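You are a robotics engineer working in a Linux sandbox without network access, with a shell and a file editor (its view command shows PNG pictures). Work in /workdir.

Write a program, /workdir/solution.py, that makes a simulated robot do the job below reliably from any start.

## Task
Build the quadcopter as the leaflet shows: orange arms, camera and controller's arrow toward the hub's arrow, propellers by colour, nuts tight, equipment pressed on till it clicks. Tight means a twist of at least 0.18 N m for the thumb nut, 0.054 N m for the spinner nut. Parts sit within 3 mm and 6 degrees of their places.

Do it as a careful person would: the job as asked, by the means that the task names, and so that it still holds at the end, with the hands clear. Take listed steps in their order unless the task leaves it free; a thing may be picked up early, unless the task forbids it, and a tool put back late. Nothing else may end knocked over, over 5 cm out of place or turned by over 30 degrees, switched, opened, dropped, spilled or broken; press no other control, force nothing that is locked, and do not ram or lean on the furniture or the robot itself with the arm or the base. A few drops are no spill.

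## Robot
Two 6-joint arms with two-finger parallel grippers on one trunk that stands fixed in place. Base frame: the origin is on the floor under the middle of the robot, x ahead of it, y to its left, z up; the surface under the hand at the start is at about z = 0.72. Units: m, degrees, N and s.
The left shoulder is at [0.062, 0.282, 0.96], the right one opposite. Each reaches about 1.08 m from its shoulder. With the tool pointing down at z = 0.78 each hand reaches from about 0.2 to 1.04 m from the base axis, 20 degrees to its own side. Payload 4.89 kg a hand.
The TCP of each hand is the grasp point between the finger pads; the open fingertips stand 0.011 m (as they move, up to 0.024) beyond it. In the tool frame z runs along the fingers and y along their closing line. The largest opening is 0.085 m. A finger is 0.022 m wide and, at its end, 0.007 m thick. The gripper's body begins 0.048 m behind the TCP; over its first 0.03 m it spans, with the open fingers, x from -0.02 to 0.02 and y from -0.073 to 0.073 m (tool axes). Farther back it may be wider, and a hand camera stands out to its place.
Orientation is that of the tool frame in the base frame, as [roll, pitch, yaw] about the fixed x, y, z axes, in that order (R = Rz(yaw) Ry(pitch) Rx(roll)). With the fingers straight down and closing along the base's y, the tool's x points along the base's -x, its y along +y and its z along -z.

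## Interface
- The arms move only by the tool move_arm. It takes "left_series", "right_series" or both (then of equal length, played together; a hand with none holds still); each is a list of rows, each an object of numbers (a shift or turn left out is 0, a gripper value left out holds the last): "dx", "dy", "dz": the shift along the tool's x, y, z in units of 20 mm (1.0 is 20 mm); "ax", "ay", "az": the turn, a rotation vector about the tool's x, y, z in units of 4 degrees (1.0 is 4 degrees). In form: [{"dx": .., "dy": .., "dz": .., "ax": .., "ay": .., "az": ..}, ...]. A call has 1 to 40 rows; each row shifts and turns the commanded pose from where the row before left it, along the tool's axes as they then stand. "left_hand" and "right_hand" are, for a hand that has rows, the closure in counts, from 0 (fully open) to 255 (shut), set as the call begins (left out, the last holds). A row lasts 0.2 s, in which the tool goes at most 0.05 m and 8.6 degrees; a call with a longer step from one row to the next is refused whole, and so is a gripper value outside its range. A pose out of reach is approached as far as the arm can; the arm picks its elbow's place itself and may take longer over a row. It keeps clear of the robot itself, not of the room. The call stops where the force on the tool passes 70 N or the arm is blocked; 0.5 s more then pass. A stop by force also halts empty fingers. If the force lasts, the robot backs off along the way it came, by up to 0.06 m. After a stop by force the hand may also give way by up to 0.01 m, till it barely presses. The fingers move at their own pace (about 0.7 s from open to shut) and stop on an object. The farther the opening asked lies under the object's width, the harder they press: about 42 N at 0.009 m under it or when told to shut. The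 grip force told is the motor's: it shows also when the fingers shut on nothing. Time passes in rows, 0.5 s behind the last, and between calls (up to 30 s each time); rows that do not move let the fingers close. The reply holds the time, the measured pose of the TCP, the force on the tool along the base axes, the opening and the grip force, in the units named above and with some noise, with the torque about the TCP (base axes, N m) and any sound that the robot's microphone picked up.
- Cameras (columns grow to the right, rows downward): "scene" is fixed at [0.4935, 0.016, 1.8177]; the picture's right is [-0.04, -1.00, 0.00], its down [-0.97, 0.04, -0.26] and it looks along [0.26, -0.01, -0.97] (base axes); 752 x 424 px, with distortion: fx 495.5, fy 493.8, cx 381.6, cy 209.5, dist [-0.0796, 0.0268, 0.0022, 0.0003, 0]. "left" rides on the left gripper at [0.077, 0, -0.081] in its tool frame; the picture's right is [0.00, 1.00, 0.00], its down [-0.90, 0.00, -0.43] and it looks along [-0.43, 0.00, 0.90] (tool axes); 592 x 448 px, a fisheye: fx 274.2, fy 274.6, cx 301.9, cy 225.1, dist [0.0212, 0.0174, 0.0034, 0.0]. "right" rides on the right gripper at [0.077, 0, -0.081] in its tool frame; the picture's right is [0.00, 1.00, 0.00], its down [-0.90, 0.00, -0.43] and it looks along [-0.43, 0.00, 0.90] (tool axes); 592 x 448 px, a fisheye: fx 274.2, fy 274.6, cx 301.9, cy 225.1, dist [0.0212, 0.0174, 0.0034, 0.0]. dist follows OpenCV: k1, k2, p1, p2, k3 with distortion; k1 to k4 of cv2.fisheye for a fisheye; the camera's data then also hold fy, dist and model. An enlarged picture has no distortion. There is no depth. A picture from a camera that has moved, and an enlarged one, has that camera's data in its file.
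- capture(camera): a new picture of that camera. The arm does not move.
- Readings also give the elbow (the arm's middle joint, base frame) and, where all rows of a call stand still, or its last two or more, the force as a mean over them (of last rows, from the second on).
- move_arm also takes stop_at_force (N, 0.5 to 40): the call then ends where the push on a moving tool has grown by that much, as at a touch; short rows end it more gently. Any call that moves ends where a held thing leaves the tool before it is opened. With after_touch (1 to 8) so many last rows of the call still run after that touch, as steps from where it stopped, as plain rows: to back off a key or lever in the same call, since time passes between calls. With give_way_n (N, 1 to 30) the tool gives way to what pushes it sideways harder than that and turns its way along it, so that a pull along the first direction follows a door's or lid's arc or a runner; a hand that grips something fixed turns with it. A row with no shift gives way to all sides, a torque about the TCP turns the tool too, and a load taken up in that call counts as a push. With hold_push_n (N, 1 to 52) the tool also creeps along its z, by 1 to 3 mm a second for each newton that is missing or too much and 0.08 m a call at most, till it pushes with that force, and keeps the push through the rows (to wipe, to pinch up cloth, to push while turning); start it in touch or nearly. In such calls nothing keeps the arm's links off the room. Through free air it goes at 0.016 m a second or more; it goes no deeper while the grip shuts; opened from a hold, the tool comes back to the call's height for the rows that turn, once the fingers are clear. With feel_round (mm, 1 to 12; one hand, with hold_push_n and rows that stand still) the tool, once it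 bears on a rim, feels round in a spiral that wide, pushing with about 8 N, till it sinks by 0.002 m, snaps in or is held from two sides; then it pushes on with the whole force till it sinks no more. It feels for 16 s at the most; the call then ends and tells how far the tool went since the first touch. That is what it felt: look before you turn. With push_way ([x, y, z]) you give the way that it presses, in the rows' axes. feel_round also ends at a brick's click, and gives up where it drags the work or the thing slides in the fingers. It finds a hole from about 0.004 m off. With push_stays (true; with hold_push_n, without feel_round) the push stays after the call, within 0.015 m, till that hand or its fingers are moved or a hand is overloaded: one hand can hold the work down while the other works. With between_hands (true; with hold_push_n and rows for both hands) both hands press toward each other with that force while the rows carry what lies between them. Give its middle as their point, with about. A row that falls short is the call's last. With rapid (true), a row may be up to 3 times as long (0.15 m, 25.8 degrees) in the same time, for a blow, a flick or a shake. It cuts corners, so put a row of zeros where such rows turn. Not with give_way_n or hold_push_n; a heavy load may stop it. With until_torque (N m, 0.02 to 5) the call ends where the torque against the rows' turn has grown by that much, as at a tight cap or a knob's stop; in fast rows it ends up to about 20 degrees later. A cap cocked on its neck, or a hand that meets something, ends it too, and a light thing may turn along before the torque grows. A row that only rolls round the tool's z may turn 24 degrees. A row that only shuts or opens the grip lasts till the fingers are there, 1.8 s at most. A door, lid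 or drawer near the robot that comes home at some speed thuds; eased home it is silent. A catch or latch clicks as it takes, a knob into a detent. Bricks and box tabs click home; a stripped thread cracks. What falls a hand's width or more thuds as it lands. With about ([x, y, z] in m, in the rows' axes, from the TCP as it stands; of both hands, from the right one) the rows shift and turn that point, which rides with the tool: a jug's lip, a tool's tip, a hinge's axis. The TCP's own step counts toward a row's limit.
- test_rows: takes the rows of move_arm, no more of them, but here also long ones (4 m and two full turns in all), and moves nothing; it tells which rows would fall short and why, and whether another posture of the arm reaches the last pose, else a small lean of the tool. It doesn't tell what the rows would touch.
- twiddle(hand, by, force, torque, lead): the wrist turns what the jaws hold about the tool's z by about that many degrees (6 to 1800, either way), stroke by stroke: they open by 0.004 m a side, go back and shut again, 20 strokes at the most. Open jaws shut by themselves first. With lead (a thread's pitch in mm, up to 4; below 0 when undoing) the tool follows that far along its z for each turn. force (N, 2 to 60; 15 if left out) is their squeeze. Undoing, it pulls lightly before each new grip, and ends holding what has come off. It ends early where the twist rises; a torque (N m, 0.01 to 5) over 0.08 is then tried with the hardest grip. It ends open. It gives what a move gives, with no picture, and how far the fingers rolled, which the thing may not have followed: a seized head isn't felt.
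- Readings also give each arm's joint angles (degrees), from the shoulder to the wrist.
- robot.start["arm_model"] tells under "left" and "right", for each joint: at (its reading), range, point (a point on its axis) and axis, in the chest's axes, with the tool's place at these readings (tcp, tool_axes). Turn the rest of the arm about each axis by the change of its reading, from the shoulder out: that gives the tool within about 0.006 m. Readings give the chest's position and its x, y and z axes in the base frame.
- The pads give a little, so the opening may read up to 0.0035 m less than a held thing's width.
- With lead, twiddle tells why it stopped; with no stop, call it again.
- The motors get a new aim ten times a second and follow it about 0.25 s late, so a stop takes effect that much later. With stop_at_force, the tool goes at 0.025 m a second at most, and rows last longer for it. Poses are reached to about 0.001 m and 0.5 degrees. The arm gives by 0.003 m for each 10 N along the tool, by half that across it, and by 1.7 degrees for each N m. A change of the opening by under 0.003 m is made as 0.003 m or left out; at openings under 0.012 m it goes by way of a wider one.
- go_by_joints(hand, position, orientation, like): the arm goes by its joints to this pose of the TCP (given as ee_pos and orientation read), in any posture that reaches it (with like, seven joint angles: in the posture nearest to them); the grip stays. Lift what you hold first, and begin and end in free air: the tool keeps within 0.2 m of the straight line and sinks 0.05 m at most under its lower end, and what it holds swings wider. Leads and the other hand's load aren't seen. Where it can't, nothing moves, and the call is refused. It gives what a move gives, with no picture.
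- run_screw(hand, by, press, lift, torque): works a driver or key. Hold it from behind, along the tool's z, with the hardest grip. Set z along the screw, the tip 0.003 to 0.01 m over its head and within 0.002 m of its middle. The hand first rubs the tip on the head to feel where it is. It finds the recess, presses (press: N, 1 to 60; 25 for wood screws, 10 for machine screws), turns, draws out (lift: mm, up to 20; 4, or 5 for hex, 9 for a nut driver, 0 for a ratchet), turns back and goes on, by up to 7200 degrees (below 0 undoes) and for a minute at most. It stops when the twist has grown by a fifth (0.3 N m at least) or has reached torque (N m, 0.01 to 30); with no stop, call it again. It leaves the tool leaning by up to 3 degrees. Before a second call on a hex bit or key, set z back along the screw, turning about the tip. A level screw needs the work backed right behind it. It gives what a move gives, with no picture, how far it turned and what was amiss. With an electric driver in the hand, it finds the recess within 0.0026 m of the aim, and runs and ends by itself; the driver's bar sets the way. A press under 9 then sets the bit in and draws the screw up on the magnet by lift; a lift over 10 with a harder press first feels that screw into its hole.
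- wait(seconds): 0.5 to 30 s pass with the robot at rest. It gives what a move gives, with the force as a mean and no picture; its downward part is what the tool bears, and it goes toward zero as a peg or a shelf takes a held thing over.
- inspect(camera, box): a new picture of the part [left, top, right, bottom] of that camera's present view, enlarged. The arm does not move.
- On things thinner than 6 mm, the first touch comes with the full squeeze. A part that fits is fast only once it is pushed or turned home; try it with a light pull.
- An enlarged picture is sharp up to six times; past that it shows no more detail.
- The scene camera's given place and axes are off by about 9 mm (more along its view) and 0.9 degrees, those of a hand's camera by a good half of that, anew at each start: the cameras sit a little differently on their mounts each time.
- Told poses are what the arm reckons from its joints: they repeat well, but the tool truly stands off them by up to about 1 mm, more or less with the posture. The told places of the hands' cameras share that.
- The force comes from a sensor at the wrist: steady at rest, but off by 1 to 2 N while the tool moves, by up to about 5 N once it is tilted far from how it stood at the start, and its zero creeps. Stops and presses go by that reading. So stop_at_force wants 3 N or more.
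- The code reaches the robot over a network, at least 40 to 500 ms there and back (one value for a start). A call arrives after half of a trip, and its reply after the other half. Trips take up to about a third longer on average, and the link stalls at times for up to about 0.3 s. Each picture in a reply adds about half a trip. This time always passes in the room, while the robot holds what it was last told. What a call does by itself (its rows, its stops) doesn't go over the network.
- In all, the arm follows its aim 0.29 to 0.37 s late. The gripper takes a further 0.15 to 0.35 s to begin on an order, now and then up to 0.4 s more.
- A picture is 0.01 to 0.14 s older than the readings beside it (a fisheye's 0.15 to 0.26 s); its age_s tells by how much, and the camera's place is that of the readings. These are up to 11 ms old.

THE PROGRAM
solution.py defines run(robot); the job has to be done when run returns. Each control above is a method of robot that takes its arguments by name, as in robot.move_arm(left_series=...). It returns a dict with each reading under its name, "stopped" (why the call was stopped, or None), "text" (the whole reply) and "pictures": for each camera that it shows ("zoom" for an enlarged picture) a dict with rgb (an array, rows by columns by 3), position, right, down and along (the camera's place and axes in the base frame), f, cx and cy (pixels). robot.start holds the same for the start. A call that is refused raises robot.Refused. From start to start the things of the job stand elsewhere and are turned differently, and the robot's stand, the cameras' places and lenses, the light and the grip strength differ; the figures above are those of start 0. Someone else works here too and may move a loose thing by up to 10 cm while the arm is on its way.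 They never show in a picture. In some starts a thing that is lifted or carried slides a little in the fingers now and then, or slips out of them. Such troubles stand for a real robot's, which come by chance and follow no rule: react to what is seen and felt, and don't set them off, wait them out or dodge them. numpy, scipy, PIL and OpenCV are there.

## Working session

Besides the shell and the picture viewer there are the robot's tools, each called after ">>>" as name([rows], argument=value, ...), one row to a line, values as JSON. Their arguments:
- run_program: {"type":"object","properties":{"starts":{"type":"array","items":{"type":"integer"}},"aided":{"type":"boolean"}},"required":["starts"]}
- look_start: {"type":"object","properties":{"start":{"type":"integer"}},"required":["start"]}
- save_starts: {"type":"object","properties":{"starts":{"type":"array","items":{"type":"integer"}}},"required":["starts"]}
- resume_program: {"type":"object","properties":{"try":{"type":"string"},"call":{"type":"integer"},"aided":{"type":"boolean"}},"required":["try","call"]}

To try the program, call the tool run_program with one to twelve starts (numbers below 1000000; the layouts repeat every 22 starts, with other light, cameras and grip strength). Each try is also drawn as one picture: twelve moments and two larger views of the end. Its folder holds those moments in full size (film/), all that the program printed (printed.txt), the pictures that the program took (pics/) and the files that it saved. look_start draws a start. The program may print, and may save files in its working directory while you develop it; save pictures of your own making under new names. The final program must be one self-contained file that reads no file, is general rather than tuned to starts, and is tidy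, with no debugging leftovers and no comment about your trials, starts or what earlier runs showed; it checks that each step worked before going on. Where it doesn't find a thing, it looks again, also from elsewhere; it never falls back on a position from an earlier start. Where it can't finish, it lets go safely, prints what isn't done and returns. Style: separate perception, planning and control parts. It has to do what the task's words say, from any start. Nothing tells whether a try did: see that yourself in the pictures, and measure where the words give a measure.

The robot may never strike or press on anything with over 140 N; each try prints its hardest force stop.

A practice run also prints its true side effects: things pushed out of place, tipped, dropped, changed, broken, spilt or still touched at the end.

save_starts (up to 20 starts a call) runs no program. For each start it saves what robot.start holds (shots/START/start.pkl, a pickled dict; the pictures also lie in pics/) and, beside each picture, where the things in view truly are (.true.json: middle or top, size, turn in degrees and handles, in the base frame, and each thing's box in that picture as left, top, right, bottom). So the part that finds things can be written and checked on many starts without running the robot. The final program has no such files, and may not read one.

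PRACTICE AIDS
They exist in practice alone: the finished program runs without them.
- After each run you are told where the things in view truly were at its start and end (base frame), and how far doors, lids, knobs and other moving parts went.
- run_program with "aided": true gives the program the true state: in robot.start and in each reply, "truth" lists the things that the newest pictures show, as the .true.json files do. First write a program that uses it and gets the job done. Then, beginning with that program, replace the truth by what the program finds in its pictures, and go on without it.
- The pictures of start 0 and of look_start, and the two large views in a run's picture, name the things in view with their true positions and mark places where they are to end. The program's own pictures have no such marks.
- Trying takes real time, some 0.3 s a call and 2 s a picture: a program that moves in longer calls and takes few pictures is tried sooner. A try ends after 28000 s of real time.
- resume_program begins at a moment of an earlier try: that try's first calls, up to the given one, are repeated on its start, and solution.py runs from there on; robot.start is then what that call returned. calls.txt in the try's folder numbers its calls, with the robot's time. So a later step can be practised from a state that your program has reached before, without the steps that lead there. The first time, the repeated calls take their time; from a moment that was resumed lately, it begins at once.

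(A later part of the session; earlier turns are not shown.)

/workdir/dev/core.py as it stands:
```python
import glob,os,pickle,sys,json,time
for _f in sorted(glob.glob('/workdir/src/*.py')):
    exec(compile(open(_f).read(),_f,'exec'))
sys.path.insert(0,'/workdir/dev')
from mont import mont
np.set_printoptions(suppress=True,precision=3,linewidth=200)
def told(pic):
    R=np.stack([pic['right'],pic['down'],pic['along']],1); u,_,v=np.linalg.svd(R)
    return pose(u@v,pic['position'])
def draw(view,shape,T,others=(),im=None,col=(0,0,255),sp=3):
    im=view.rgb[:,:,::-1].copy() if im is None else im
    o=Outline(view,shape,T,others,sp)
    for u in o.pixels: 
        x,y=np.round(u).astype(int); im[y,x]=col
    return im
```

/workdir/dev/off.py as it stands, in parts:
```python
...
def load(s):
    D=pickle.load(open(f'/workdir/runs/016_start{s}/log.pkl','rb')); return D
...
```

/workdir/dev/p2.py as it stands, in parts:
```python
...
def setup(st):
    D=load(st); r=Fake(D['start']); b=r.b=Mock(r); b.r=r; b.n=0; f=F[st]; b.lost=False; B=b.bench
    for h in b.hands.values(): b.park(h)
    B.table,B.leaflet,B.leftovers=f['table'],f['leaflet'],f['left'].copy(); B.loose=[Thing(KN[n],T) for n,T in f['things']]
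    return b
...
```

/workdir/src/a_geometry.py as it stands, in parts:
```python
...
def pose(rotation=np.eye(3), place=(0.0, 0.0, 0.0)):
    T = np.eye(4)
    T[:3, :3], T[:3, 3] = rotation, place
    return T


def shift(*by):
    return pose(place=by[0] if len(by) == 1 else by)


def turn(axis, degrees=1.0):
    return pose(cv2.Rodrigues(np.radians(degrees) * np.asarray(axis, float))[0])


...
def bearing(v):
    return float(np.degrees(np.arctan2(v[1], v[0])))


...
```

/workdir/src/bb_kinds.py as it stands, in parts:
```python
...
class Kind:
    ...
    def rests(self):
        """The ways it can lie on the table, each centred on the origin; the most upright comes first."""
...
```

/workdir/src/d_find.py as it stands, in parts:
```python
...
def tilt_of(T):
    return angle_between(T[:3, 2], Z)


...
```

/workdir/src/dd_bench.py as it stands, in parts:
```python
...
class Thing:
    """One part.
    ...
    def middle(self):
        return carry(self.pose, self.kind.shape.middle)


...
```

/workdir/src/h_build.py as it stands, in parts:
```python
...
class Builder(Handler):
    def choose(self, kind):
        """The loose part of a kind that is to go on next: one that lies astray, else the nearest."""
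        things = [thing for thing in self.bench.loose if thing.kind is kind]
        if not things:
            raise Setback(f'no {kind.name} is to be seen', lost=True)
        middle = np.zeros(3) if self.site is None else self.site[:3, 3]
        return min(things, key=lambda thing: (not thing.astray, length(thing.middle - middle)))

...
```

```bash
cd /workdir && sed -n 98,180p src/f_plan.py; cat src/g_hand.py src/e_linkage.py
```

```text
        path = np.concatenate([leg(P, Q, spin_by * (k == 2)) for k, (P, Q) in enumerate(zip(stops, stops[1:]))])
        along, spare = terrain.postures(linkage, path)
        from_ends = np.linalg.norm(path[:, None, :3, 3] - [A[:3, 3], B[:3, 3]], axis=2)
        needed = np.minimum((ends + 0.4 * from_ends).min(1), 22 * MM) - MM
        if (spare.min() >= least_spare and abs(np.diff(along, axis=0)).max() < 40
                and (terrain.gaps(terrain.wide, path, points) >= needed).all()):
            return path
    return None


def strain(joints, spare):
    """A cost for postures near the arm's limits."""
    return 0.15 * np.maximum(14 - spare, 0) + (joints[:, 5] / 170) ** 2


def viewpoints(linkage, terrain, point, distance):
    """Tool poses from which the hand's camera can look at a point with the fingers open, and their costs."""
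    toward = bearing(point - linkage.points[0])
    leans = [(0, 0)] + [(tilt, toward + side) for tilt in (16, 32, 46) for side in (0, -45, 45, -100, 100)]
    tools = np.array([shift(point) @ turn(Z, way) @ turn(Y, -tilt) @ turn(Z, spin_by - way) @ DOWN
                      @ shift(-carry(CAMERA_MOUNT, far * Z)) for far in (distance, distance + 0.06)
                      for tilt, way in leans for spin_by in range(0, 360, 30)])
    joints, spare = terrain.postures(linkage, tools)
    sights = point - (tools @ CAMERA_MOUNT)[:, :3, 3]
    slant = np.degrees(np.arccos(-unit(sights)[:, 2]))
    cost = strain(joints, spare) + (slant / 32) ** 2 + 15 * np.linalg.norm(sights, axis=1)
    good = (spare > 3) & (slant < 60) & (terrain.room(tools, WIDEST) > 20 * MM)
    lines = point - sights[:, None] * np.linspace(0.12, 1, 30)[:, None]
    good &= (lines[..., 2] > TABLE + terrain.near[cell_of(lines)]).all(1)
    return tools[good], joints[good], cost[good]


def varied_views(linkage, terrain, point, distance, joints_now, count, turning):
    """Some viewpoints that are easy to reach one after the other and look from different sides, and their cost.

    turning: how much it matters that the hand is turned differently, too.
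    """
    tools, joints, costs = viewpoints(linkage, terrain, point, distance)
    sights, chosen, total, alike = unit(point - (tools @ CAMERA_MOUNT)[:, :3, 3]), [], 0.0, np.zeros(len(tools))
    for _ in range(min(count, len(tools))):
        now = costs + alike + abs(joints - joints_now).max(1) / 150
        k = now.argmin()
        apart = np.linalg.norm(sights - sights[k], axis=1) / 0.6 + turning * np.linalg.norm(tools[:, :3, 0] - tools[k, :3, 0], axis=1)
        alike = np.maximum(alike, 6 * np.maximum(1 + turning - apart, 0))
        chosen, total, joints_now = chosen + [tools[k]], total + now[k], joints[k]
    return chosen, total if len(chosen) == count else np.inf


# ======================================================================================
# Planning: grips, and moving a part from one place to another
# ======================================================================================

LOOK_BACK, LIFT, SPARE_OPENING, RELEASE_OPENING = 70 * MM, 30 * MM, 16 * MM, 9 * MM
OVER = pose(np.diag([1.0, -1.0, -1.0]))


@dataclasses.dataclass
class Transfer:
    """grip: the tool in the part's frame.  skew, aside: how the open jaws are turned and shifted from that."""
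    side: str
    grip: np.ndarray
    width: float
    opening: float
    skew: float
    aside: float
    goal: np.ndarray

    def tool_for(self, T):
        tool = T @ self.grip
        return about(carry(tool, tip_reach(self.width) * Z), turn(Z, self.skew)) @ tool @ shift(0, self.aside, 0)


def grips_for(thing, seating):
    """Tool poses in a part's frame that suit the way it lies, with their widths and costs."""
    kind, T, slant, found = thing.kind, thing.pose, 0.72 if thing.astray else 0.27, []
    for pinch in kind.pinches:
        if abs((T @ pinch.frame)[2, 1]) > slant or (seating and not pinch.seat_depths):
            continue
        line = np.linspace(-pinch.half, pinch.half, 41)
        offsets, depths = (grid.ravel() for grid in (
            np.meshgrid([0.0], pinch.seat_depths) if seating else
            np.meshgrid(np.unique(np.linspace(-pinch.aside, pinch.aside, 5)),
                        np.arange(-12 * MM, pinch.half + 5 * MM, min(MM, pinch.half / 5)))))


# ======================================================================================
# Control: one hand with its camera
# ======================================================================================

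HIGH = TABLE + 0.16


class Setback(Exception):
    """Something did not go as planned.  lost: what is known of the bench no longer holds."""

    def __init__(self, what, lost=False):
        super().__init__(what)
        self.lost = lost


@dataclasses.dataclass
class Hold:
    """A held thing, its pose in the tool frame, and its width between the pads."""
    thing: Thing
    pose: np.ndarray
    width: float


class Hand:
    def __init__(self, robot, side):
        self.robot, self.side, self.linkage = robot, side, Linkage(robot.start, side)
        self.home = shift(0.45, 0.42 if side == 'left' else -0.42, 1.0) @ DOWN
        self.lens = View(robot.start['pictures'][side], np.eye(4), np.eye(4))
        self.mount, self.hold = CAMERA_MOUNT, None
        self.read(robot.start)

    def read(self, reply):
        def value(name):
            return np.array(reply[f'{self.side}_{name}'], float)

        self.pose = pose(Rotation.from_euler('xyz', value('orientation'), degrees=True).as_matrix(), value('ee_pos'))
        self.force, self.joints = value('ft_force'), np.delete(value('joint angles'), 2)
        self.opening, self.stopped, self.text = float(value('width')), reply['stopped'], reply['text']

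    def play(self, rows, opening=None, **options):
        if opening is not None and not self.hold:
            options[f'{self.side}_hand'] = int(np.clip(round(255 * (1 - opening / WIDEST)), 0, 255))
        for k in range(0, len(rows), 40):
            self.read(self.robot.move_arm(**{f'{self.side}_series': rows[k:k + 40]}, **options))
            if self.hold and self.opening < 0.45 * self.hold.width:
                name, self.hold = self.hold.thing.kind.name, None
                raise Setback(f'the {name} slipped out of the fingers', lost=True)
            if self.stopped:
                break

    def rows(self, goals, step):
        """Rows that lead in straight legs from the present pose through the goals."""
        rows, at = [], self.pose
        for goal in goals:
            gap = inverse(at) @ goal
            count = int(np.ceil(max(length(gap[:3, 3]) / step, length(rotation_vector(gap)) / 8, 1e-6)))
            poses = [between(at, goal, k / count) for k in range(count + 1)]
            for A, B in zip(poses, poses[1:]):
                values = np.r_[(inverse(A) @ B)[:3, 3] / 0.02, rotation_vector(inverse(A) @ B) / 4]
                rows.append(dict(zip(('dx', 'dy', 'dz', 'ax', 'ay', 'az'), map(float, values))))
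            at = goal
        return rows + [{}] * 2

    def is_at(self, goal):
        return is_near(self.pose, goal, 4 * MM, 3)

    def move(self, *goals, step=45 * MM, opening=None):
        self.play(self.rows(goals, step), opening)
        if not self.stopped and not self.is_at(goals[-1]) and is_near(self.pose, goals[-1], 15 * MM, 5):
            self.play(self.rows(goals[-1:], 5 * MM))
        if self.stopped or not self.is_at(goals[-1]):
            raise Setback(f'the {self.side} hand did not get where it should', lost=bool(self.stopped))

    def follow(self, path, opening=None):
        """Runs along a path of close poses: in long rows where it is straight, in short ones at its ends."""
        kept = [self.pose]
        for k, (T, following) in enumerate(zip(path, path[1:])):
            gap = inverse(kept[-1]) @ following
            bend = angle_between(T[:3, 3] - kept[-1][:3, 3], following[:3, 3] - T[:3, 3])
            if not 1 < k < len(path) - 4 or bend > 10 or length(gap[:3, 3]) > 45 * MM or length(rotation_vector(gap)) > 8:
                kept.append(T)
        self.move(*kept[1:], path[-1], opening=opening)

    def feel(self, goal, step=2 * MM, force=5):
        """Moves toward a pose until it touches something.  Gives how far short of it the hand stopped."""
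        self.play(self.rows([goal], step), stop_at_force=force)
        return length(self.pose[:3, 3] - goal[:3, 3])

    def lower(self, goal):
        """Goes down onto a pose and a little beyond, until it touches.  Gives the height over the pose."""
        self.feel(shift(0, 0, -4 * MM) @ goal)
        return self.pose[2, 3] - goal[2, 3]

    def press(self, limit):
        """Pushes along the fingers till a click is heard or a force is reached, then eases off.  Tells of the click."""
        start, rest, pushed, clicked = self.pose, self.force, 0.0, False
        while not clicked and (rest - self.force) @ start[:3, 2] < limit and pushed < (limit / 2 + 3) * MM:
            self.play([dict(dz=MM / 0.02), {}, {}])
            pushed += MM
            clicked = any(line.startswith('heard') and ('snap' in line or 'click' in line) for line in self.text.splitlines())
        self.play([dict(dz=((inverse(start) @ self.pose)[2, 3] - pushed) / 0.02), {}])
        return clicked

    def twiddle(self, turns, thread):
        """Turns what is between the jaws by some turns, or until it is tight.  Gives how many it has made."""
        self.read(self.robot.twiddle(hand=self.side, by=360 * turns, force=15, torque=thread.torque,
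                                     lead=float(np.sign(turns) * thread.pitch / MM)))
        rolled = [line.split(':')[1] for line in self.text.splitlines() if line.startswith('fingers rolled')]
        return abs(float(rolled[0])) / 360 if rolled else 0.0

    def set_fingers(self, opening):
        self.play([{}] * 4, opening)

    def release(self):
        width, self.hold = self.hold.width, None
        self.set_fingers(width + RELEASE_OPENING)

    def back_off(self):
        self.move(backed(self.pose, 20 * MM), backed(self.pose, LOOK_BACK), step=15 * MM)

    def retreat(self):
        """Goes up and clear of the bench, without relying on what is known of it."""
        if self.pose[2, 3] < HIGH - 5 * MM:
            self.set_fingers(self.opening + RELEASE_OPENING)
            out = self.pose if self.hold else backed(self.pose, 25 * MM)
            self.play(self.rows([out, shift(0, 0, HIGH - out[2, 3]) @ out], 15 * MM))

    @property
    def body(self):
        return finger_shape(round(self.opening / MM)), self.pose

    def view(self, reply):
        return View(next(iter(reply['pictures'].values())), self.pose, self.mount, [self.body])

    def look_round(self):
        return self.view(self.robot.capture(camera=self.side))

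    def look_at(self, centres, radius):
        """An enlarged picture that holds balls of a radius round some points."""
        centres = carry(inverse(self.pose @ self.mount), np.reshape(centres, (-1, 3)))
        pixels = self.lens.project(np.vstack([centres + radius * way for way in (X, -X, Y, -Y)]))
        middle = np.clip((pixels.min(0) + pixels.max(0)) / 2, 60, self.lens.size - 60)
        half = np.clip(np.ptp(pixels, axis=0).max() / 2, 30, 190)
        box = np.r_[np.maximum(middle - half, 0), np.minimum(middle + half, self.lens.size)]
        return self.view(self.robot.inspect(camera=self.side, box=[int(edge) for edge in box]))


# ======================================================================================
# Planning: arm postures
# ======================================================================================

DOWN = pose(np.diag([-1.0, 1.0, -1.0]))
SIDES = ('left', 'right')


def spin(vectors, axis, angles):
    """Turns vectors about a unit axis by angles in radians."""
    c, s = np.cos(angles)[..., None], np.sin(angles)[..., None]
    return vectors * c + np.cross(axis, vectors) * s + (vectors * axis).sum(-1, keepdims=True) * axis * (1 - c)


def angle_round(axis, a, b):
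    """The turn about a unit axis, in radians, that takes a toward b."""
    flat = (a * b).sum(-1) - (a * axis).sum(-1) * (b * axis).sum(-1)
    return np.arctan2((np.cross(a, b) * axis).sum(-1), flat)


class Linkage:
    """Closed-form joint angles of one arm, in the posture family that it starts in.

    keep_off holds points of the other arm as that waits.
    """

    def __init__(self, start, side):
        model, used = start['arm_model'][side], [0, 1, 3, 4, 5, 6]
        chest = pose(np.array(start['chest axes']).T, start['chest position'])
        self.zero, self.limits = np.array(model['at'])[used], np.array(model['range'])[used]
        self.points = carry(chest, np.array(model['point'])[used])
        self.axes = unit(np.array(model['axis'])[used] @ chest[:3, :3].T)
        self.tool = chest @ pose(np.array(model['tool_axes']).T, model['tcp'])
        self.wrist = self.points[4] + self.axes[4] * ((self.points[5] - self.points[4]) @ self.axes[4])
        self.keep_off = ()

    def solve(self, tools):
        """For tool poses: joint angles, the spare to the nearest limit in degrees, and points along the links."""
        moves = np.asarray(tools).reshape(-1, 4, 4) @ np.linalg.inv(self.tool)
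        R, base, up, n = moves[:, :3, :3], self.points[0], self.axes[0], self.axes[1]
        wrist = R @ self.wrist + moves[:, :3, 3] - base
        ahead = unit(np.cross(n, up) * (np.cross(n, up) @ (self.wrist - base)))
        reach = np.linalg.norm(np.cross(wrist, up), axis=1)
        aside = (self.wrist - base) @ n
        q1 = angle_round(up, n * aside + ahead * np.sqrt(np.maximum(reach ** 2 - aside ** 2, 1e-9))[:, None], wrist)
        wrist, roll = spin(wrist, up, -q1) + base, spin(R @ self.axes[5], up, -q1)
        yaw = unit(np.cross(n, roll)) * np.sign(np.cross(n, self.axes[5]) @ self.axes[4])
        pitch = angle_round(n, self.axes[4], yaw)
        q5 = angle_round(self.axes[4], self.axes[5], spin(roll, n, -pitch))
        mark = spin(spin(spin(R @ self.tool[:3, 0], up, -q1), n, -pitch), self.axes[4], -q5)
        q6 = angle_round(self.axes[5], self.tool[:3, 0], mark)

        def flat(v):
            return v - (v @ n)[..., None] * n

        upper, fore = flat(self.points[2] - self.points[1]), flat(self.points[3] - self.points[2])
        fourth = wrist - spin(self.wrist - self.points[3], n, pitch)
        span = flat(fourth - self.points[1])
        cosine = ((span ** 2).sum(1) - upper @ upper - fore @ fore) / (2 * length(upper) * length(fore))
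        bent = angle_round(n, upper, fore)
        q3 = np.sign(bent) * np.arccos(np.clip(cosine, -1, 1)) - bent
        q2 = angle_round(n, upper + spin(fore, n, q3), span)
        signs = np.sign(self.axes[2:4] @ n)
        q = self.zero + np.degrees(np.stack([q1, q2, q3 * signs[0], (pitch - q2 - q3) * signs[1], q5, q6], 1))
        middle = self.limits.mean(1)
        q = middle + wrap(q - middle)
        spare = np.minimum(q - self.limits[:, 0], self.limits[:, 1] - q) - [0, 0, 18, 0, 0, 0]
        spare[:, 4] = 70 - abs(abs(q[:, 4]) - 90)
        elbow = self.points[1] + spin(self.points[2] - self.points[1], n, q2)
        knee = wrist - spin(self.wrist - self.points[4], n, pitch)
        links = np.stack([elbow, (elbow + fourth) / 2, fourth, knee, wrist], 1)
        return q, spare.min(1), spin(links - base, up, q1[:, None]) + base
```

```bash
cd /workdir && cat src/dd_bench.py src/da_stray.py src/bb_kinds.py
```

```text
# ======================================================================================
# Perception: what is known of the bench
# ======================================================================================

SEEN, ALIKE, WELL_ALIKE = 0.17, 0.14, 0.3


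@dataclasses.dataclass(eq=False)
class Thing:
    """One part.

    step is set once it is built in.  examined: its pose comes from close pictures, or it was felt to be fast.
    astray: it lies on or against other things.  gap: how far over its seat a nut stands; 0 once it is tight.
    """
    kind: Kind
    pose: np.ndarray
    step: Step = None
    examined: bool = False
    astray: bool = False
    gap: float = 0.0

    @property
    def body(self):
        return self.kind.shape, self.pose

    @property
    def middle(self):
        return carry(self.pose, self.kind.shape.middle)


def joined(things):
    """Some things as one shape, in the frame of the first."""
    if len(things) == 1:
        return things[0].kind.shape
    return Shape([solid.moved(inverse(things[0].pose) @ thing.pose) for thing in things for solid in thing.kind.shape.solids])


class Bench:
    """The table, the leaflet, the wooden rests and the parts.  built lists the parts of the build, the hub first."""

    def __init__(self):
        self.table = self.leaflet = self.leftovers = None
        self.built, self.loose, self.mistaken = [], [], []

    def part(self, step):
        return next((thing for thing in self.built if thing.step is step), None)

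    def bodies(self, *without):
        return [(LEAFLET, self.leaflet)] + [thing.body for thing in self.built + self.loose if thing not in without]

    def build_in(self, thing, step):
        self.loose.remove(thing)
        self.built.append(thing)
        self.mistaken, thing.step = [], step

    def take_out(self, thing):
        self.built.remove(thing)
        self.loose.append(thing)
        thing.step, thing.gap = None, 0.0

    def take_stock(self, views):
        """Finds everything anew in pictures of the whole table.  Tells whether the leaflet and the build were found."""
        chart = Chart(views)
        leaflet = find_leaflet(chart)
        if leaflet is None:
            return False
        chart.cover(LEAFLET, leaflet)
        if self.built and not self.find_build(chart):
            return False
        self.loose, self.table, self.leaflet = [], chart.table, leaflet
        kinds = [step.kind for step in STEPS if not self.part(step)]
        for kind in sorted(kinds, key=lambda kind: -len(kind.shape.from_above(np.eye(4), CELL)[0])):
            T = find(chart, kind, [place for other, place in self.mistaken if other is kind])
            if T is not None:
                chart.cover(kind.shape, T)
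                self.loose.append(Thing(kind, T))
                continue
            self.mistaken = [(other, place) for other, place in self.mistaken if other is not kind]
            if self.built:
                self.find_stray(chart, kind)
        self.leftovers = chart.leftovers()
        for thing in self.loose:
            if thing.kind is DECK and thing.middle[2] > TABLE + 14 * MM:
                self.leftovers = np.maximum(self.leftovers, footprint(*thing.body) * 0.1 * MM)
        return True

    def find_stray(self, chart, kind):
        """Looks on and round the build for a part that is not on the open table."""
        middle = self.built[0].middle
        T, fit = locate(nearest_views(chart.views, middle, 4), kind, middle, 0.19, chart.covered)
        if fit > ALIKE:
            chart.cover(kind.shape, T)
            self.loose.append(Thing(kind, T, astray=True))

    def study(self, views, thing):
        """Finds how a loose part lies from close pictures; a part that is not there is struck off."""
        kind, others = thing.kind, self.bodies(thing)
        T, likes = identify(views, kind, thing.pose, others)
        if likes.min() < WELL_ALIKE or thing.astray:
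            free, fit = locate(views, kind, thing.middle, kind.shape.radius + 15 * MM, others)
            if fit > 1.5 * ALIKE:
                T, likes = max((T, likes), identify(views, kind, free, others), key=lambda found: found[1].mean())
                if fit > 1.3 * likes.mean():
                    return self.learn(thing, free, astray=True)
        if likes.min() > ALIKE or likes.mean() > WELL_ALIKE:
            return self.learn(thing, T, astray=False)
        self.loose.remove(thing)
        self.mistaken.append((kind, thing.middle))

    def learn(self, thing, T, astray):
        """Notes a part's exact pose.  The wood that the deck rests on is no higher than its underside."""
        thing.pose, thing.examined, thing.astray = T, True, astray
        if thing.kind is DECK and tilt_of(T) < 30:
            near = grown(footprint(*thing.body), 22 * MM)
            under = T[2, 3] - TABLE - (cell_points(near)[:, :2] - T[:2, 3]) @ T[:2, 2] / T[2, 2]
            self.leftovers[near] = np.minimum(self.leftovers[near], np.maximum(under - 0.5 * MM, 0.1 * MM))

    def find_build(self, chart):
        """Looks for the build where it was, else all over the table.  Tells whether it was found."""
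        shape, T = joined(self.built), self.built[0].pose
        slack = (3 * MM, 3 * MM, 0.4 * MM, 0.1, 0.1, 3)

        def follow(P):
            for reach in (12 * MM, 5 * MM):
                P, fit = track(nearest_views(chart.views, P[:3, 3]), shape, P, slack, chart.covered, reach, reach / 0.002)
            return P, fit

        found, fit = follow(T)
        if fit < 2 * SEEN:
            places = sorted(guesses(chart, Kind('build', shape, 1, [], 0), ()), key=lambda guess: -guess[0])
            tries = [follow(P) for _, P in places if tilt_of(P) < 5]
            found, fit = max(tries + [(found, fit)], key=lambda found: found[1])
        if fit > 2 * SEEN:
            self.correct(self.built, found @ inverse(T))
            chart.cover(shape, found)
        return fit > 2 * SEEN

    @staticmethod
    def correct(things, motion):
        for thing in things:
            thing.pose = motion @ thing.pose

    def sight_anchors(self, views, step, covers, reach):
        """Corrects the build's pose by the parts that show where a step's seat is.  Tells whether they are there.

        covers: bodies that may hide them.  The deck hides its carrier, so for it the arms stand in.
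        """
        earlier = [thing for thing in self.built if thing.step is not step]
        anchors = earlier if step.kind is DECK else [self.part(step.carrier)]
        T, on_arm = anchors[0].pose, anchors[0].kind in (ORANGE_ARM, BLACK_ARM)
        others = covers + [thing.body for thing in earlier if thing not in anchors]
        found, fit = track(views, joined(anchors), T, (2 * MM, 2 * MM, 0.4 * MM, 0.1, 0.1, 2), others, reach, reach / 0.002)
        if fit > SEEN:
            riders = [thing for thing in self.built if not on_arm or step.carrier in (thing.step, thing.step.carrier)]
            self.correct(riders, found @ inverse(T))
        return fit > SEEN

    def sits(self, views, thing):
        """Tells whether pictures show a built-in part on its seat, and corrects its pose."""
        kind, step, others = thing.kind, thing.step, self.bodies(thing)
        seats = self.part(step.carrier).pose @ shift(0, 0, thing.gap) @ step.seat @ np.array(kind.twins())
        seat = min(seats, key=lambda seat: angle_between(seat[:3, 0], thing.pose[:3, 0]))
        spins = step.carrier.kind in (ORANGE_ARM, BLACK_ARM)
        if spins:
            seat = hunt(views, kind.shape, seat, shifted(seat, 0, 1, yaws=range(-90, 90, 2)), others, MM)[0]
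        T, fit = track(views, kind.shape, seat, (2 * MM, 2 * MM, 0.4 * MM, 0.4, 0.4, 4), others, 3 * MM, 6)
        if fit > SEEN and is_near(T, seat, 2.5 * MM, 5 if kind.fold and not spins else 180):
            thing.pose = T
            return True
        return False


# ======================================================================================
# Perception: a part that has fallen onto the build or against other things
# ======================================================================================

@functools.cache
def skin(kind):
    """Points spread over a part's surface, about its middle, with their normals and tints."""
    shape, draw = kind.shape, np.random.default_rng(0)
    found = []
    for eye in shape.middle + unit(draw.normal(size=(60, 3))):
        rays = unit(draw.uniform(shape.points.min(0), shape.points.max(0), (1500, 3)) - eye)
        far, colour, normal = shape.cast(eye, rays)
        found.append(np.c_[eye - shape.middle + rays * np.minimum(far, 9)[:, None], normal, TINT_OF[colour]][far < 9])
    found = np.vstack(found)
    found = draw.permutation(found[np.unique(np.floor(found[:, :3] / (2 * MM)), axis=0, return_index=True)[1]])[:260]
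    return found[:, :3], found[:, 3:6], found[:, 6].astype(int)


class Clue:
    """How much better each tint suits each pixel of a view than what is known to be there."""

    def __init__(self, view, known):
        self.view, grid = view, view.grid[::2, ::2]
        far, colour, _, _ = cast(known + view.blockers, view.origin, view.rays(grid).reshape(-1, 3))
        tints, expected = np.float32(tints_of(view)[::2, ::2]) / 255, np.eye(len(TINTS), dtype=np.uint8)[TINT_OF[colour]]
        expected = ndimage.maximum_filter(expected.reshape(tints.shape), (3, 3, 1))
        glare = view.rgb[::2, ::2].min(2) > 205
        self.gains = (tints - np.maximum((tints * expected).max(2), 0.3 * glare)[..., None]) * view.inside(grid)[..., None]
        self.far = far.reshape(grid.shape[:2])

    def gain(self, points, tints):
        """What is gained by taking points to have some tints; nothing where they are hidden."""
        pixels = np.clip(np.int32(self.view.project(points) / 2 + 0.5), 0, np.subtract(self.far.shape[::-1], 1))
        rows, columns = pixels[..., 1], pixels[..., 0]
        shown = np.linalg.norm(points - self.view.origin, axis=-1) < self.far[rows, columns] + MM
        return self.gains[rows, columns, tints] * shown

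    def weigh(self, kind, turns, middles):
        """The gain of taking a part to lie in each of many ways; about 1 where it explains all that it covers."""
        points, normals, tints = skin(kind)
        facing = np.maximum((unit(self.view.origin - middles)[:, None] @ turns)[:, 0] @ normals.T, 0)
        return 4 * (self.gain(points @ turns.transpose(0, 2, 1) + middles[:, None], tints) * facing).mean(1)


def likeliest_spot(clues, kind, near, reach):
    """The point near a place that the clues most agree to have one of a kind's main tints."""
    tints = skin(kind)[2]
    spots = np.mgrid[-reach:reach:3 * MM, -reach:reach:3 * MM, 3 * MM:90 * MM:3 * MM].T + [*near[:2], TABLE]
    votes = [sum(clue.gain(spots, tint) for clue in clues) for tint in set(tints) if np.mean(tints == tint) > 0.2]
    return spots.reshape(-1, 3)[ndimage.uniform_filter(np.max(votes, 0), 3).argmax()]


def locate(views, kind, near, reach, known):
    """The pose of a part that lies in any way within reach of a place, and how well it fits.

    Random poses are bred: in each round the best child of each family has children of its own.
    """
    shape, points, draw, family = kind.shape, skin(kind)[0], np.random.default_rng(0), 24
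    clues, tints = [Clue(view, known) for view in views], [tints_of(view) for view in views]
    turns = Rotation.random(96 * family, random_state=0).as_matrix()
    middles = likeliest_spot(clues, kind, near, reach) - (turns @ draw.choice(points, len(turns))[..., None])[..., 0]
    for kept, spread in zip(np.geomspace(96, 6, 22), np.geomspace(1.2, 0.05, 22)):
        middles[:, 2] = np.maximum(middles[:, 2], TABLE - (turns[:, 2] @ points.T).min(1))
        scores = np.mean([clue.weigh(kind, turns, middles) for clue in clues], 0)
        best = np.arange(0, len(scores), family) + scores.reshape(-1, family).argmax(1)
        parents = best[np.argsort(-scores[best])][:round(kept)].repeat(family)
        steps = spread * draw.normal(size=(len(parents), 6)) * draw.uniform(0.2, 1, (len(parents), 6))
        steps[::family] = 0
        turns = Rotation.from_rotvec(0.5 * steps[:, 3:]).as_matrix() @ turns[parents]
        middles = middles[parents] + (4 * MM + shape.radius / 8) * steps[:, :3]
    poses = [pose(R, middle) @ shift(-shape.middle) for R, middle in zip(turns[::family], middles[::family])]
    poses += [poses[0] @ about(shape.centroid, turn(axis, 180)) for axis in (X, Y, Z, unit(X + Y), unit(X - Y))]
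    poses = [refine(views, shape, T, (3 * MM,) * 3 + (8,) * 3, known, (12, 6, 3)) for T in poses]
    fits = [likeness(views, tints, shape, T, known).mean() * (1 if tilt_of(T) < 120 else 0.85) for T in poses]
    return poses[np.argmax(fits)], max(fits) if scores.max() > 0.12 else 0.0


# ======================================================================================
# The job: kinds of parts, how each is taken, and the leaflet's steps
# ======================================================================================

TABLE = 0.72
ROUND = range(0, 360, 15)


@dataclasses.dataclass
class Pinch:
    """A line on a part that the pads close on.  The frame's z runs along it and its y across the jaws.

    aside: how far from the pads' middles it may lie.
    """
    frame: np.ndarray
    half: float
    width: float
    seat_depths: tuple = ()
    rank: float = 2.0
    aside: float = 6 * MM


def pinches(width, low, high, bearings=(0, 180), x=0.0, tips=(), rank=0.0, aside=6.0):
    """Pinches on an upright line; the hand's camera lies toward the bearing.

    tips: the heights of the fingertips at which the part can be put on, best first.  rank: a cost for taking it there.
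    """
    middle = (low + high) / 2
    return [Pinch(shift(x * MM, 0, middle * MM) @ turn(Z, b), (high - low) / 2 * MM, width * MM,
                  tuple((middle - tip) * MM for tip in tips), rank, aside * MM) for b in bearings]


def end_pinches(height, half):
    """Pinches from a part's underside to its top."""
    return [Pinch(shift(0, 0, height / 2 * MM) @ turn(Y, b) @ turn(X, 90), half * MM, height * MM) for b in (0, 180)]


@dataclasses.dataclass
class Thread:
    """travel: from the first touch to the seat.  torque: what it is tightened with."""
    pitch: float
    travel: float
    torque: float


@dataclasses.dataclass(eq=False)
class Kind:
    """A kind of part.

    fold: how many turns about z look alike (0: round).  hover: the gap over the seat for aiming.
    focus: the radius of what is looked at for that.  lean: how far the hand may lean as it puts the part on.
    propped: poses on the wooden rests.
    """
    name: str
    shape: Shape
    fold: int
    pinches: list
    hover: float
    focus: float = 30 * MM
    lean: float = 0.0
    snaps: bool = False
    thread: Thread = None
    propped: tuple = ()

    def rests(self):
        """The ways it can lie on the table, each centred on the origin; the most upright comes first."""
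        points = self.shape.points
        planes = ConvexHull(points - self.shape.centroid).equations
        downs, heights = planes[:, :3], -planes[:, 3]
        stable = ((downs * heights[:, None]) @ downs.T - heights).max(1) < 1e-5
        stable &= (heights < 1.8 * heights.min() + 2 * MM) | (downs[:, 2] < -0.97)
        kept = []
        for down in downs[stable][np.argsort(heights[stable])]:
            down = down if self.fold else np.array([length(down[:2]), 0, down[2]])
            twins = [carry(turn(Z, 360 * k / max(self.fold, 1)), down) for k in range(max(self.fold, 1))]
            if all(angle_between(twin, other) > 25 for twin in twins for other in kept):
                kept.append(down)
        turns = [swing(down, -Z) for down in sorted(kept, key=lambda down: down[2])]
        return [shift(*-carry(R, self.shape.middle)[:2], -carry(R, points)[:, 2].min()) @ R for R in turns]

    def twins(self):
        return [turn(Z, a) for a in (np.arange(self.fold) * 360 / self.fold if self.fold else ROUND)]


def arm_kind(name, colour):
    beam = [pinch for rank, x in enumerate((62, 68, 52))
            for pinch in pinches(18, 19, 29, (180,), x, (14, 18, 22), rank) + pinches(18, 19, 29, (0,), x, rank=rank)]
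    return Kind(name, arm_shape(colour), 1, beam + pinches(25.8, 33, 47, ROUND, 97, rank=3), 13 * MM, 50 * MM,
                lean=30, propped=(shift(-50.5 * MM, 0, 0),))


def deck_kind():
    holds = pinches(5.8, 6, 14, ROUND[::2], -98, rank=5, aside=0)
    for x, inward, rank in ((-64, 0, 0), (64, 180, 0), (-76, 0, 1), (78, 180, 1)):
        holds += pinches(48, 0, 4.1, (inward,), x, (-1, 0.4, 1.4), rank, aside=10.5)
        holds += pinches(48, 0, 4.1, (inward + 180,), x, rank=rank, aside=10.5)
    on_holder = (shift(7 * MM, 0, 12 * MM),) + tuple(shift(7 * MM, 0, 11 * MM) @ turn(Y, a) for a in (-6, 6))
    return Kind('top deck', deck_shape(), 1, holds, 22 * MM, 80 * MM, lean=40, propped=on_holder)


def propeller_kind(colour, twist):
    return Kind(f'{colour} propeller', propeller_shape(colour, twist), 2, pinches(14.8, 0, 10.9, tips=(1.5,)), 24 * MM)


HUB = Kind('hub', hub_shape(), 1, pinches(5.8, 31, 45, ROUND, tips=(30, 34)), 10 * MM, 65 * MM, lean=30)
ORANGE_ARM, BLACK_ARM, DECK = arm_kind('orange arm', 'orange'), arm_kind('black arm', 'dark'), deck_kind()
THUMB_NUT = Kind('thumb nut', thumb_nut_shape(), 0, pinches(25.5, 0, 12, ROUND, tips=(5,)) + end_pinches(12.8, 10),
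                 16 * MM, thread=Thread(1.0 * MM, 5.7 * MM, 0.25))
CAMERA = Kind('camera', camera_shape(), 1, pinches(22, 0, 20, tips=(6,)) + pinches(28.8, 7, 18, (90, 270), 5.4)
              + end_pinches(21.8, 8), 7 * MM, snaps=True)
BATTERY = Kind('battery', battery_shape(), 2, pinches(30, 0, 20, tips=(6,)) + pinches(56, 0, 20, (90, 270))
               + end_pinches(21.8, 13), 7 * MM, 40 * MM, snaps=True)
CONTROLLER = Kind('controller', controller_shape(), 1, pinches(28, 0, 13, tips=(4.5,)) + pinches(28, 0, 13, (90, 270))
                  + end_pinches(14.8, 12), 7 * MM, snaps=True)
CANOPY = Kind('canopy', canopy_shape(), 2, pinches(43.8, 0, 20, tips=(5,)), 20 * MM, 55 * MM, snaps=True)
MAST = Kind('mast', mast_shape(), 0, pinches(31, 39.8, 48.7, ROUND, tips=(38,)) + pinches(20.6, 0, 13.7, ROUND, rank=2)
            + end_pinches(51.9, 9), 15 * MM, snaps=True)
GREEN_PROPELLER, WHITE_PROPELLER = propeller_kind('green', -0.3), propeller_kind('white', 0.3)
SPINNER = Kind('spinner nut', spinner_shape(), 0, pinches(18, 0, 11, ROUND, tips=(2,)) + end_pinches(21.8, 3),
               12 * MM, thread=Thread(0.8 * MM, 4.85 * MM, 0.11))


@dataclasses.dataclass(eq=False)
class Step:
    """One part's place in the frame of the part that carries it; number is the leaflet's."""
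    number: int
    kind: Kind
    carrier: 'Step' = None
    seat: np.ndarray = dataclasses.field(default_factory=pose)

    @property
    def on_hub(self):
        return self.carrier.on_hub @ self.seat if self.carrier else self.seat


def leaflet_steps():
    hub = Step(1, HUB)
    arms = [Step(2, ORANGE_ARM if abs(a) < 90 else BLACK_ARM, hub, turn(Z, a) @ shift(28 * MM, 0, 0))
            for a in (45, -135, -45, 135)]
    deck = Step(3, DECK, hub, shift(0, 0, 29 * MM))
    on_deck = [Step(number, kind, deck, shift(x * MM, 0, 4.1 * MM)) for number, kind, x in (
        (4, THUMB_NUT, 0), (5, CAMERA, 81), (5, BATTERY, -52.5), (5, CONTROLLER, 44), (6, CANOPY, 23), (7, MAST, -98))]
    propellers = [Step(8, kind, arm, shift(97 * MM, 0, 51.1 * MM) @ turn(Z, 90))
                  for arm, kind in zip(arms, 2 * [GREEN_PROPELLER] + 2 * [WHITE_PROPELLER])]
    spinners = [Step(9, SPINNER, arm, shift(97 * MM, 0, 62 * MM)) for arm in arms]
    return [hub, *arms, deck, *on_deck, *propellers, *spinners]


STEPS = leaflet_steps()
```

```bash
cd /workdir && cat dev/p2.py; cd dev; timeout 550 python3 t5.py 13 25 2>&1 | tail -30
```

```text
from t4 import *
def setup(st):
    D=load(st); r=Fake(D['start']); b=r.b=Mock(r); b.r=r; b.n=0; f=F[st]; b.lost=False; B=b.bench
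    for h in b.hands.values(): b.park(h)
    B.table,B.leaflet,B.leftovers=f['table'],f['leaflet'],f['left'].copy(); B.loose=[Thing(KN[n],T) for n,T in f['things']]
    return b
if __name__=='__main__':
  for st,dz in ((12,0.002),(18,0)):
    b=setup(st); B=b.bench; deck=[t for t in B.loose if t.kind is DECK][0]; B.learn(deck,shift(0,0,dz)@deck.pose,False)
    B.loose=[t for t in B.loose if t.kind not in (HUB,ORANGE_ARM,BLACK_ARM)]
    terrain=b.terrain(deck); L=b.linkages['left']
    for seating in (True,False):
        poses,widths,costs=grips_for(deck,seating); tools=deck.pose@poses
        ot=over_table(tools,widths); sp=[terrain.postures(L,s)[1] for s in (tools,shift(0,0,LIFT)@tools,backed(tools,LOOK_BACK))]
        raw=L.solve(tools)[1]
        ok=ot&(np.min(sp,0)>0); print(st,seating,len(poses),'table',ot.sum(),'raw',(raw>0).sum(),'reach',[int((s>0).sum()) for s in sp],'all',ok.sum())
        for o in (16,8):
            room=np.array([terrain.room(np.array([t,backed(t,.03)]),.048+o*MM,.048).min() for t in tools[ok]]); strad=np.array([straddles(DECK.shape,g,.048,.048+o*MM) for g in poses[ok]],bool)
            print('   open',o,'room ok',(room>0).sum(),'max',room.max() if len(room) else None,'strad',((room>0)&strad).sum())
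    im=np.uint8(np.clip(terrain.height/0.03,0,1)*255); im=np.dstack([im,im,np.uint8(footprint(*deck.body))*120+im//2]); c=cell_of(deck.middle)
    cv2.imwrite(f'/tmp/t{st}.png',cv2.resize(im[c[0]-100:c[0]+100,c[1]-100:c[1]+100][::-1,::-1],None,fx=3,fy=3,interpolation=0))
  cv2.imwrite('/workdir/v/m.png',np.hstack([cv2.imread(f'/tmp/t{s}.png') for s in (12,18)]))
9 controller r126 t90 [] ok takes 2 2s
6 thumb nut r74 t0 [[0.11, 0.03]] ok takes 1 17s
11 mast r118 t83 [] ok takes 2 2s
15 white propeller r50 t0 [[-0.01, 0.05], [0.03, -0.04], [-0.02, 0.04], [0.03, -0.04], [-0.03, 0.04]] there is no way to put the white propeller on takes 0 8s
7 camera r137 t90 [] ok takes 2 2s
8 battery r101 t0 [] ok takes 1 0s
10 canopy r121 t0 [] ok takes 2 5s
15 white propeller r50 t0 [[0.04, 0.14]] ok takes 1 2s
16 spinner nut r70 t0 [] ok takes 2 2s
19 spinner nut r77 t90 [] there is no way to put the spinner nut on takes 5 7s
15 white propeller r106 t0 [[0.0, 0.14]] ok takes 1 2s
8 battery r93 t0 [] ok takes 2 2s
3 orange arm r122 t11 [] ok takes 1 1s
16 spinner nut r106 t90 [] there is no way to put the spinner nut on takes 5 7s
6 thumb nut r56 t0 [[0.04, 0.14]] ok takes 1 3s
16 spinner nut r108 t90 [[0.03, 0.11]] ok takes 2 5s
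7 camera r128 t45 [] ok takes 2 1s
12 green propeller r123 t0 [[-0.0, -0.08]] ok takes 1 2s
5 top deck r109 t0 [[0.05, 0.1]] ok takes 1 2s
5 top deck r113 t0 [[-0.0, 0.14]] ok takes 1 2s
5 top deck r102 t0 [[0.14, 0.04]] ok takes 1 2s
7 camera r84 t45 [] ok takes 2 1s
15 white propeller r102 t0 [[0.0, 0.14]] ok takes 1 2s
8 battery r104 t0 [[0.03, 0.11]] ok takes 1 2s
11 mast r69 t0 [] ok takes 1 1s
Counter({('ok', False): 11, ('ok', True): 11, ('there is no way to put the spinner nut on', False): 2, ('there is no way to put the white propeller on', True): 1})
```

```bash
cd /workdir && cat dev/t4.py; cat > dev/t9.py <<'EOF'
"""offline: lying spinner staging"""
from p2 import *
st=13; k=19
rng=np.random.default_rng(3)
for trial in range(6):
    b=setup(st); B=b.bench
    d=pickle.load(open(f'/workdir/runs/021_start{st}/keep/state{k-1:02d}.pkl','rb')); th=lambda L:[Thing(KN[n],T,None if j is None else STEPS[j],*e) for n,T,j,*e in L]
    B.table=np.unpackbits(d['table']).reshape(CELLS)>0; B.leaflet,B.leftovers,B.built,B.loose,b.site=d['leaflet'],np.float32(d['left']),th(d['built']),th(d['loose']),d['site']
    t=b.choose(SPINNER); print([round(tilt_of(r)) for r in SPINNER.rests], B.built[0].pose[:2,3])
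    t.pose=shift(*(B.built[0].pose[:2,3]+[0.0,0.13]),TABLE)@turn(Z,rng.uniform(0,360))@SPINNER.rests[1]
    f=b.take
    def take(x,tr):
        print('  take',x.middle.round(2),'t%.0f'%tilt_of(x.pose),'b%.0f'%bearing(x.pose[:3,2]),tr.side,'skew',tr.skew,'->',tr.goal[:3,3].round(2),'t%.0f'%tilt_of(tr.goal),'b%.0f'%bearing(tr.goal[:3,2])); return f(x,tr)
    b.take=take; b.r.w=.018
    try: b.do(STEPS[k]); print('ok')
    except Setback as e: print(e)
EOF
cd dev; timeout 550 python3 t9.py
```

```text
"""offline control-flow test: fake robot, perception stubbed"""
import core
from off import *
F=pickle.load(open('/workdir/dev/found16.pkl','rb')); KN={s.kind.name:s.kind for s in STEPS}
def ev(T): return '(%.2f %.2f t%.0f)'%(T[0,3],T[1,3],tilt_of(T))
class Fake:
    class Refused(Exception): pass
    def __init__(s,start): s.start=start; s.d={k:v for k,v in start.items() if k!='pictures'}; s.t=0; s.turned=0; s.w=0
    def rep(s,text='',stopped=None): return dict(s.d,text=text,stopped=stopped)
    def move_arm(s,**k):
        for side in SIDES:
            rows=k.get(side+'_series')
            if not rows: continue
            assert len(rows)<=40; h=s.b.hands[side]; T=h.pose
            for r in rows:
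                v=np.array([r.get(n,0) for n in ('dx','dy','dz','ax','ay','az')]); assert length(v[:3])*.02<=.05 and length(v[3:])*4<=8.6
                T=T@pose(Rotation.from_rotvec(v[3:]*4,degrees=True).as_matrix(),v[:3]*.02); s.t+=.2
            s.t+=.8; s.d[side+'_ee_pos']=T[:3,3]; s.d[side+'_orientation']=Rotation.from_matrix(T[:3,:3]).as_euler('xyz',degrees=True); s.d[side+'_joint angles']=np.insert(h.linkage.solve(T)[0][0],2,0)
            if side+'_hand' in k: s.d[side+'_width']=WIDEST*(1-k[side+'_hand']/255) if k[side+'_hand']<255 else s.w
        return s.rep('heard: snap')
    def twiddle(s,**k):
        s.turned+=k['by']; s.t+=50; s.d[k['hand']+'_width']=s.nw+0.008
        if s.turned>2100: s.turned=0; return s.rep('fingers rolled: 700','rose to the torque asked for')
        return s.rep('fingers rolled: 720')
core.track=lambda v,s,T,*a,**k:(T,.6); core.track_held=lambda v,s,T,*a:(T,.6); core.hunt=lambda v,s,T,*a:(T,.6)
Hand.look_at=lambda *a:None
def study(B,views,thing):
    if thing.kind is DECK and thing.pose[2,3]>0.7205: thing.pose=shift(*thing.pose[:2,3],0.732 if thing.pose[0,3]<1.065 else 0.724)@turn(Z,bearing(thing.pose[:3,0]))
    thing.pose=shift(0,0,max(TABLE-carry(thing.pose,thing.kind.shape.points)[:,2].min(),0))@thing.pose; B.learn(thing,thing.pose,False)
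Bench.study=study
ps=core.plan_steadying
def ps2(*a):
    p=ps(*a)
    if p is None and sys._getframe(1).f_code.co_name=='deck_held': print('   NO HELPER')
    return p
core.plan_steadying=ps2
class Mock(Builder):
    def survey(s): raise SystemExit
    def take(s,thing,tr):
        s.r.w=s.r.nw=tr.width; tool=tr.tool_for(thing.pose); s.cur='%s%s %s l%.0f%s'%(thing.kind.name,ev(thing.pose),tr.side[0],angle_between(tool[:3,2],-Z),' skew%d'%tr.skew if tr.skew else '')+(' tight' if tr.opening<tr.width+0.009 else ''); s.n+=1
        if V and (tr.skew or 'tight' in s.cur or tr.goal[2,3]<.74): print('  ',s.cur,'->',ev(tr.goal))
        return super().take(thing,tr)
V='-v' in sys.argv
if __name__=='__main__':
  for st in [int(a) for a in sys.argv[1:] if a!='-v']:
    D=load(st); r=Fake(D['start']); b=r.b=Mock(r); b.r=r; b.n=0; f=F[st]; b.lost=False
    B=b.bench
    for h in b.hands.values(): b.park(h)
    B.table,B.leaflet,B.leftovers=f['table'],f['leaflet'],f['left']; B.loose=[Thing(KN[n],T) for n,T in f['things']]; t0=time.time()
    try:
        for step in STEPS:
            if not b.persist(functools.partial(b.do,step),'  step %d'%step.number,3): break
        b.persist(b.finish,'fin',2)
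    except SystemExit: pass
    print(st,'site',b.site[:2,3],round(bearing(b.site[:3,0])),'built',len(B.built),'takes',b.n,'cpu %.0f sim %.0f'%(time.time()-t0,r.t),flush=True)
[0, 90, 180] [ 0.55  -0.159]
  take [ 0.55 -0.03  0.73] t90 b31 left skew 0 -> [ 0.65 -0.03  0.72] t0 b45
  take [ 0.65 -0.03  0.73] t0 b45 right skew 0 -> [ 0.48 -0.29  0.78] t0 b-85
ok
[0, 90, 180] [ 0.55  -0.159]
  take [ 0.55 -0.03  0.73] t90 b85 left skew 0 -> [ 0.65 -0.03  0.72] t0 b45
  take [ 0.65 -0.03  0.73] t0 b45 right skew 0 -> [ 0.48 -0.29  0.78] t0 b-85
ok
[0, 90, 180] [ 0.55  -0.159]
  take [ 0.55 -0.03  0.73] t90 b-72 left skew 0 -> [ 0.64 -0.02  0.73] t90 b-60
  take [ 0.65 -0.03  0.73] t90 b-60 left skew 0 -> [ 0.48 -0.02  0.73] t90 b-60
  take [ 0.49 -0.03  0.73] t90 b-60 left skew 0 -> [ 0.64 -0.02  0.73] t90 b-60
  take [ 0.65 -0.03  0.73] t90 b-60 left skew 0 -> [ 0.48 -0.02  0.73] t90 b-60
there is no way to put the spinner nut on
[0, 90, 180] [ 0.55  -0.159]
  take [ 0.55 -0.03  0.73] t90 b-150 right skew 0 -> [0.6  0.05 0.73] t90 b-60
  take [0.61 0.04 0.73] t90 b-60 left skew 0 -> [0.47 0.06 0.73] t90 b-60
  take [0.48 0.05 0.73] t90 b-60 left skew 0 -> [0.6  0.05 0.73] t90 b-60
  take [0.61 0.04 0.73] t90 b-60 left skew 0 -> [0.47 0.06 0.73] t90 b-60
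  take [0.48 0.05 0.73] t90 b-60 left skew 0 -> [0.6  0.05 0.73] t90 b-60
there is no way to put the spinner nut on
[0, 90, 180] [ 0.55  -0.159]
  take [ 0.55 -0.03  0.73] t90 b34 left skew 0 -> [ 0.65 -0.03  0.72] t0 b45
  take [ 0.65 -0.03  0.73] t0 b45 right skew 0 -> [ 0.48 -0.29  0.78] t0 b-85
ok
[0, 90, 180] [ 0.55  -0.159]
  take [ 0.55 -0.03  0.73] t90 b156 left skew 0 -> [0.6  0.03 0.73] t90 b60
  take [0.61 0.04 0.73] t90 b60 left skew 0 -> [0.61 0.04 0.72] t0 b144
  take [0.61 0.04 0.73] t0 b144 left skew 0 -> [ 0.44 -0.22  0.78] t0 b-85
ok
```

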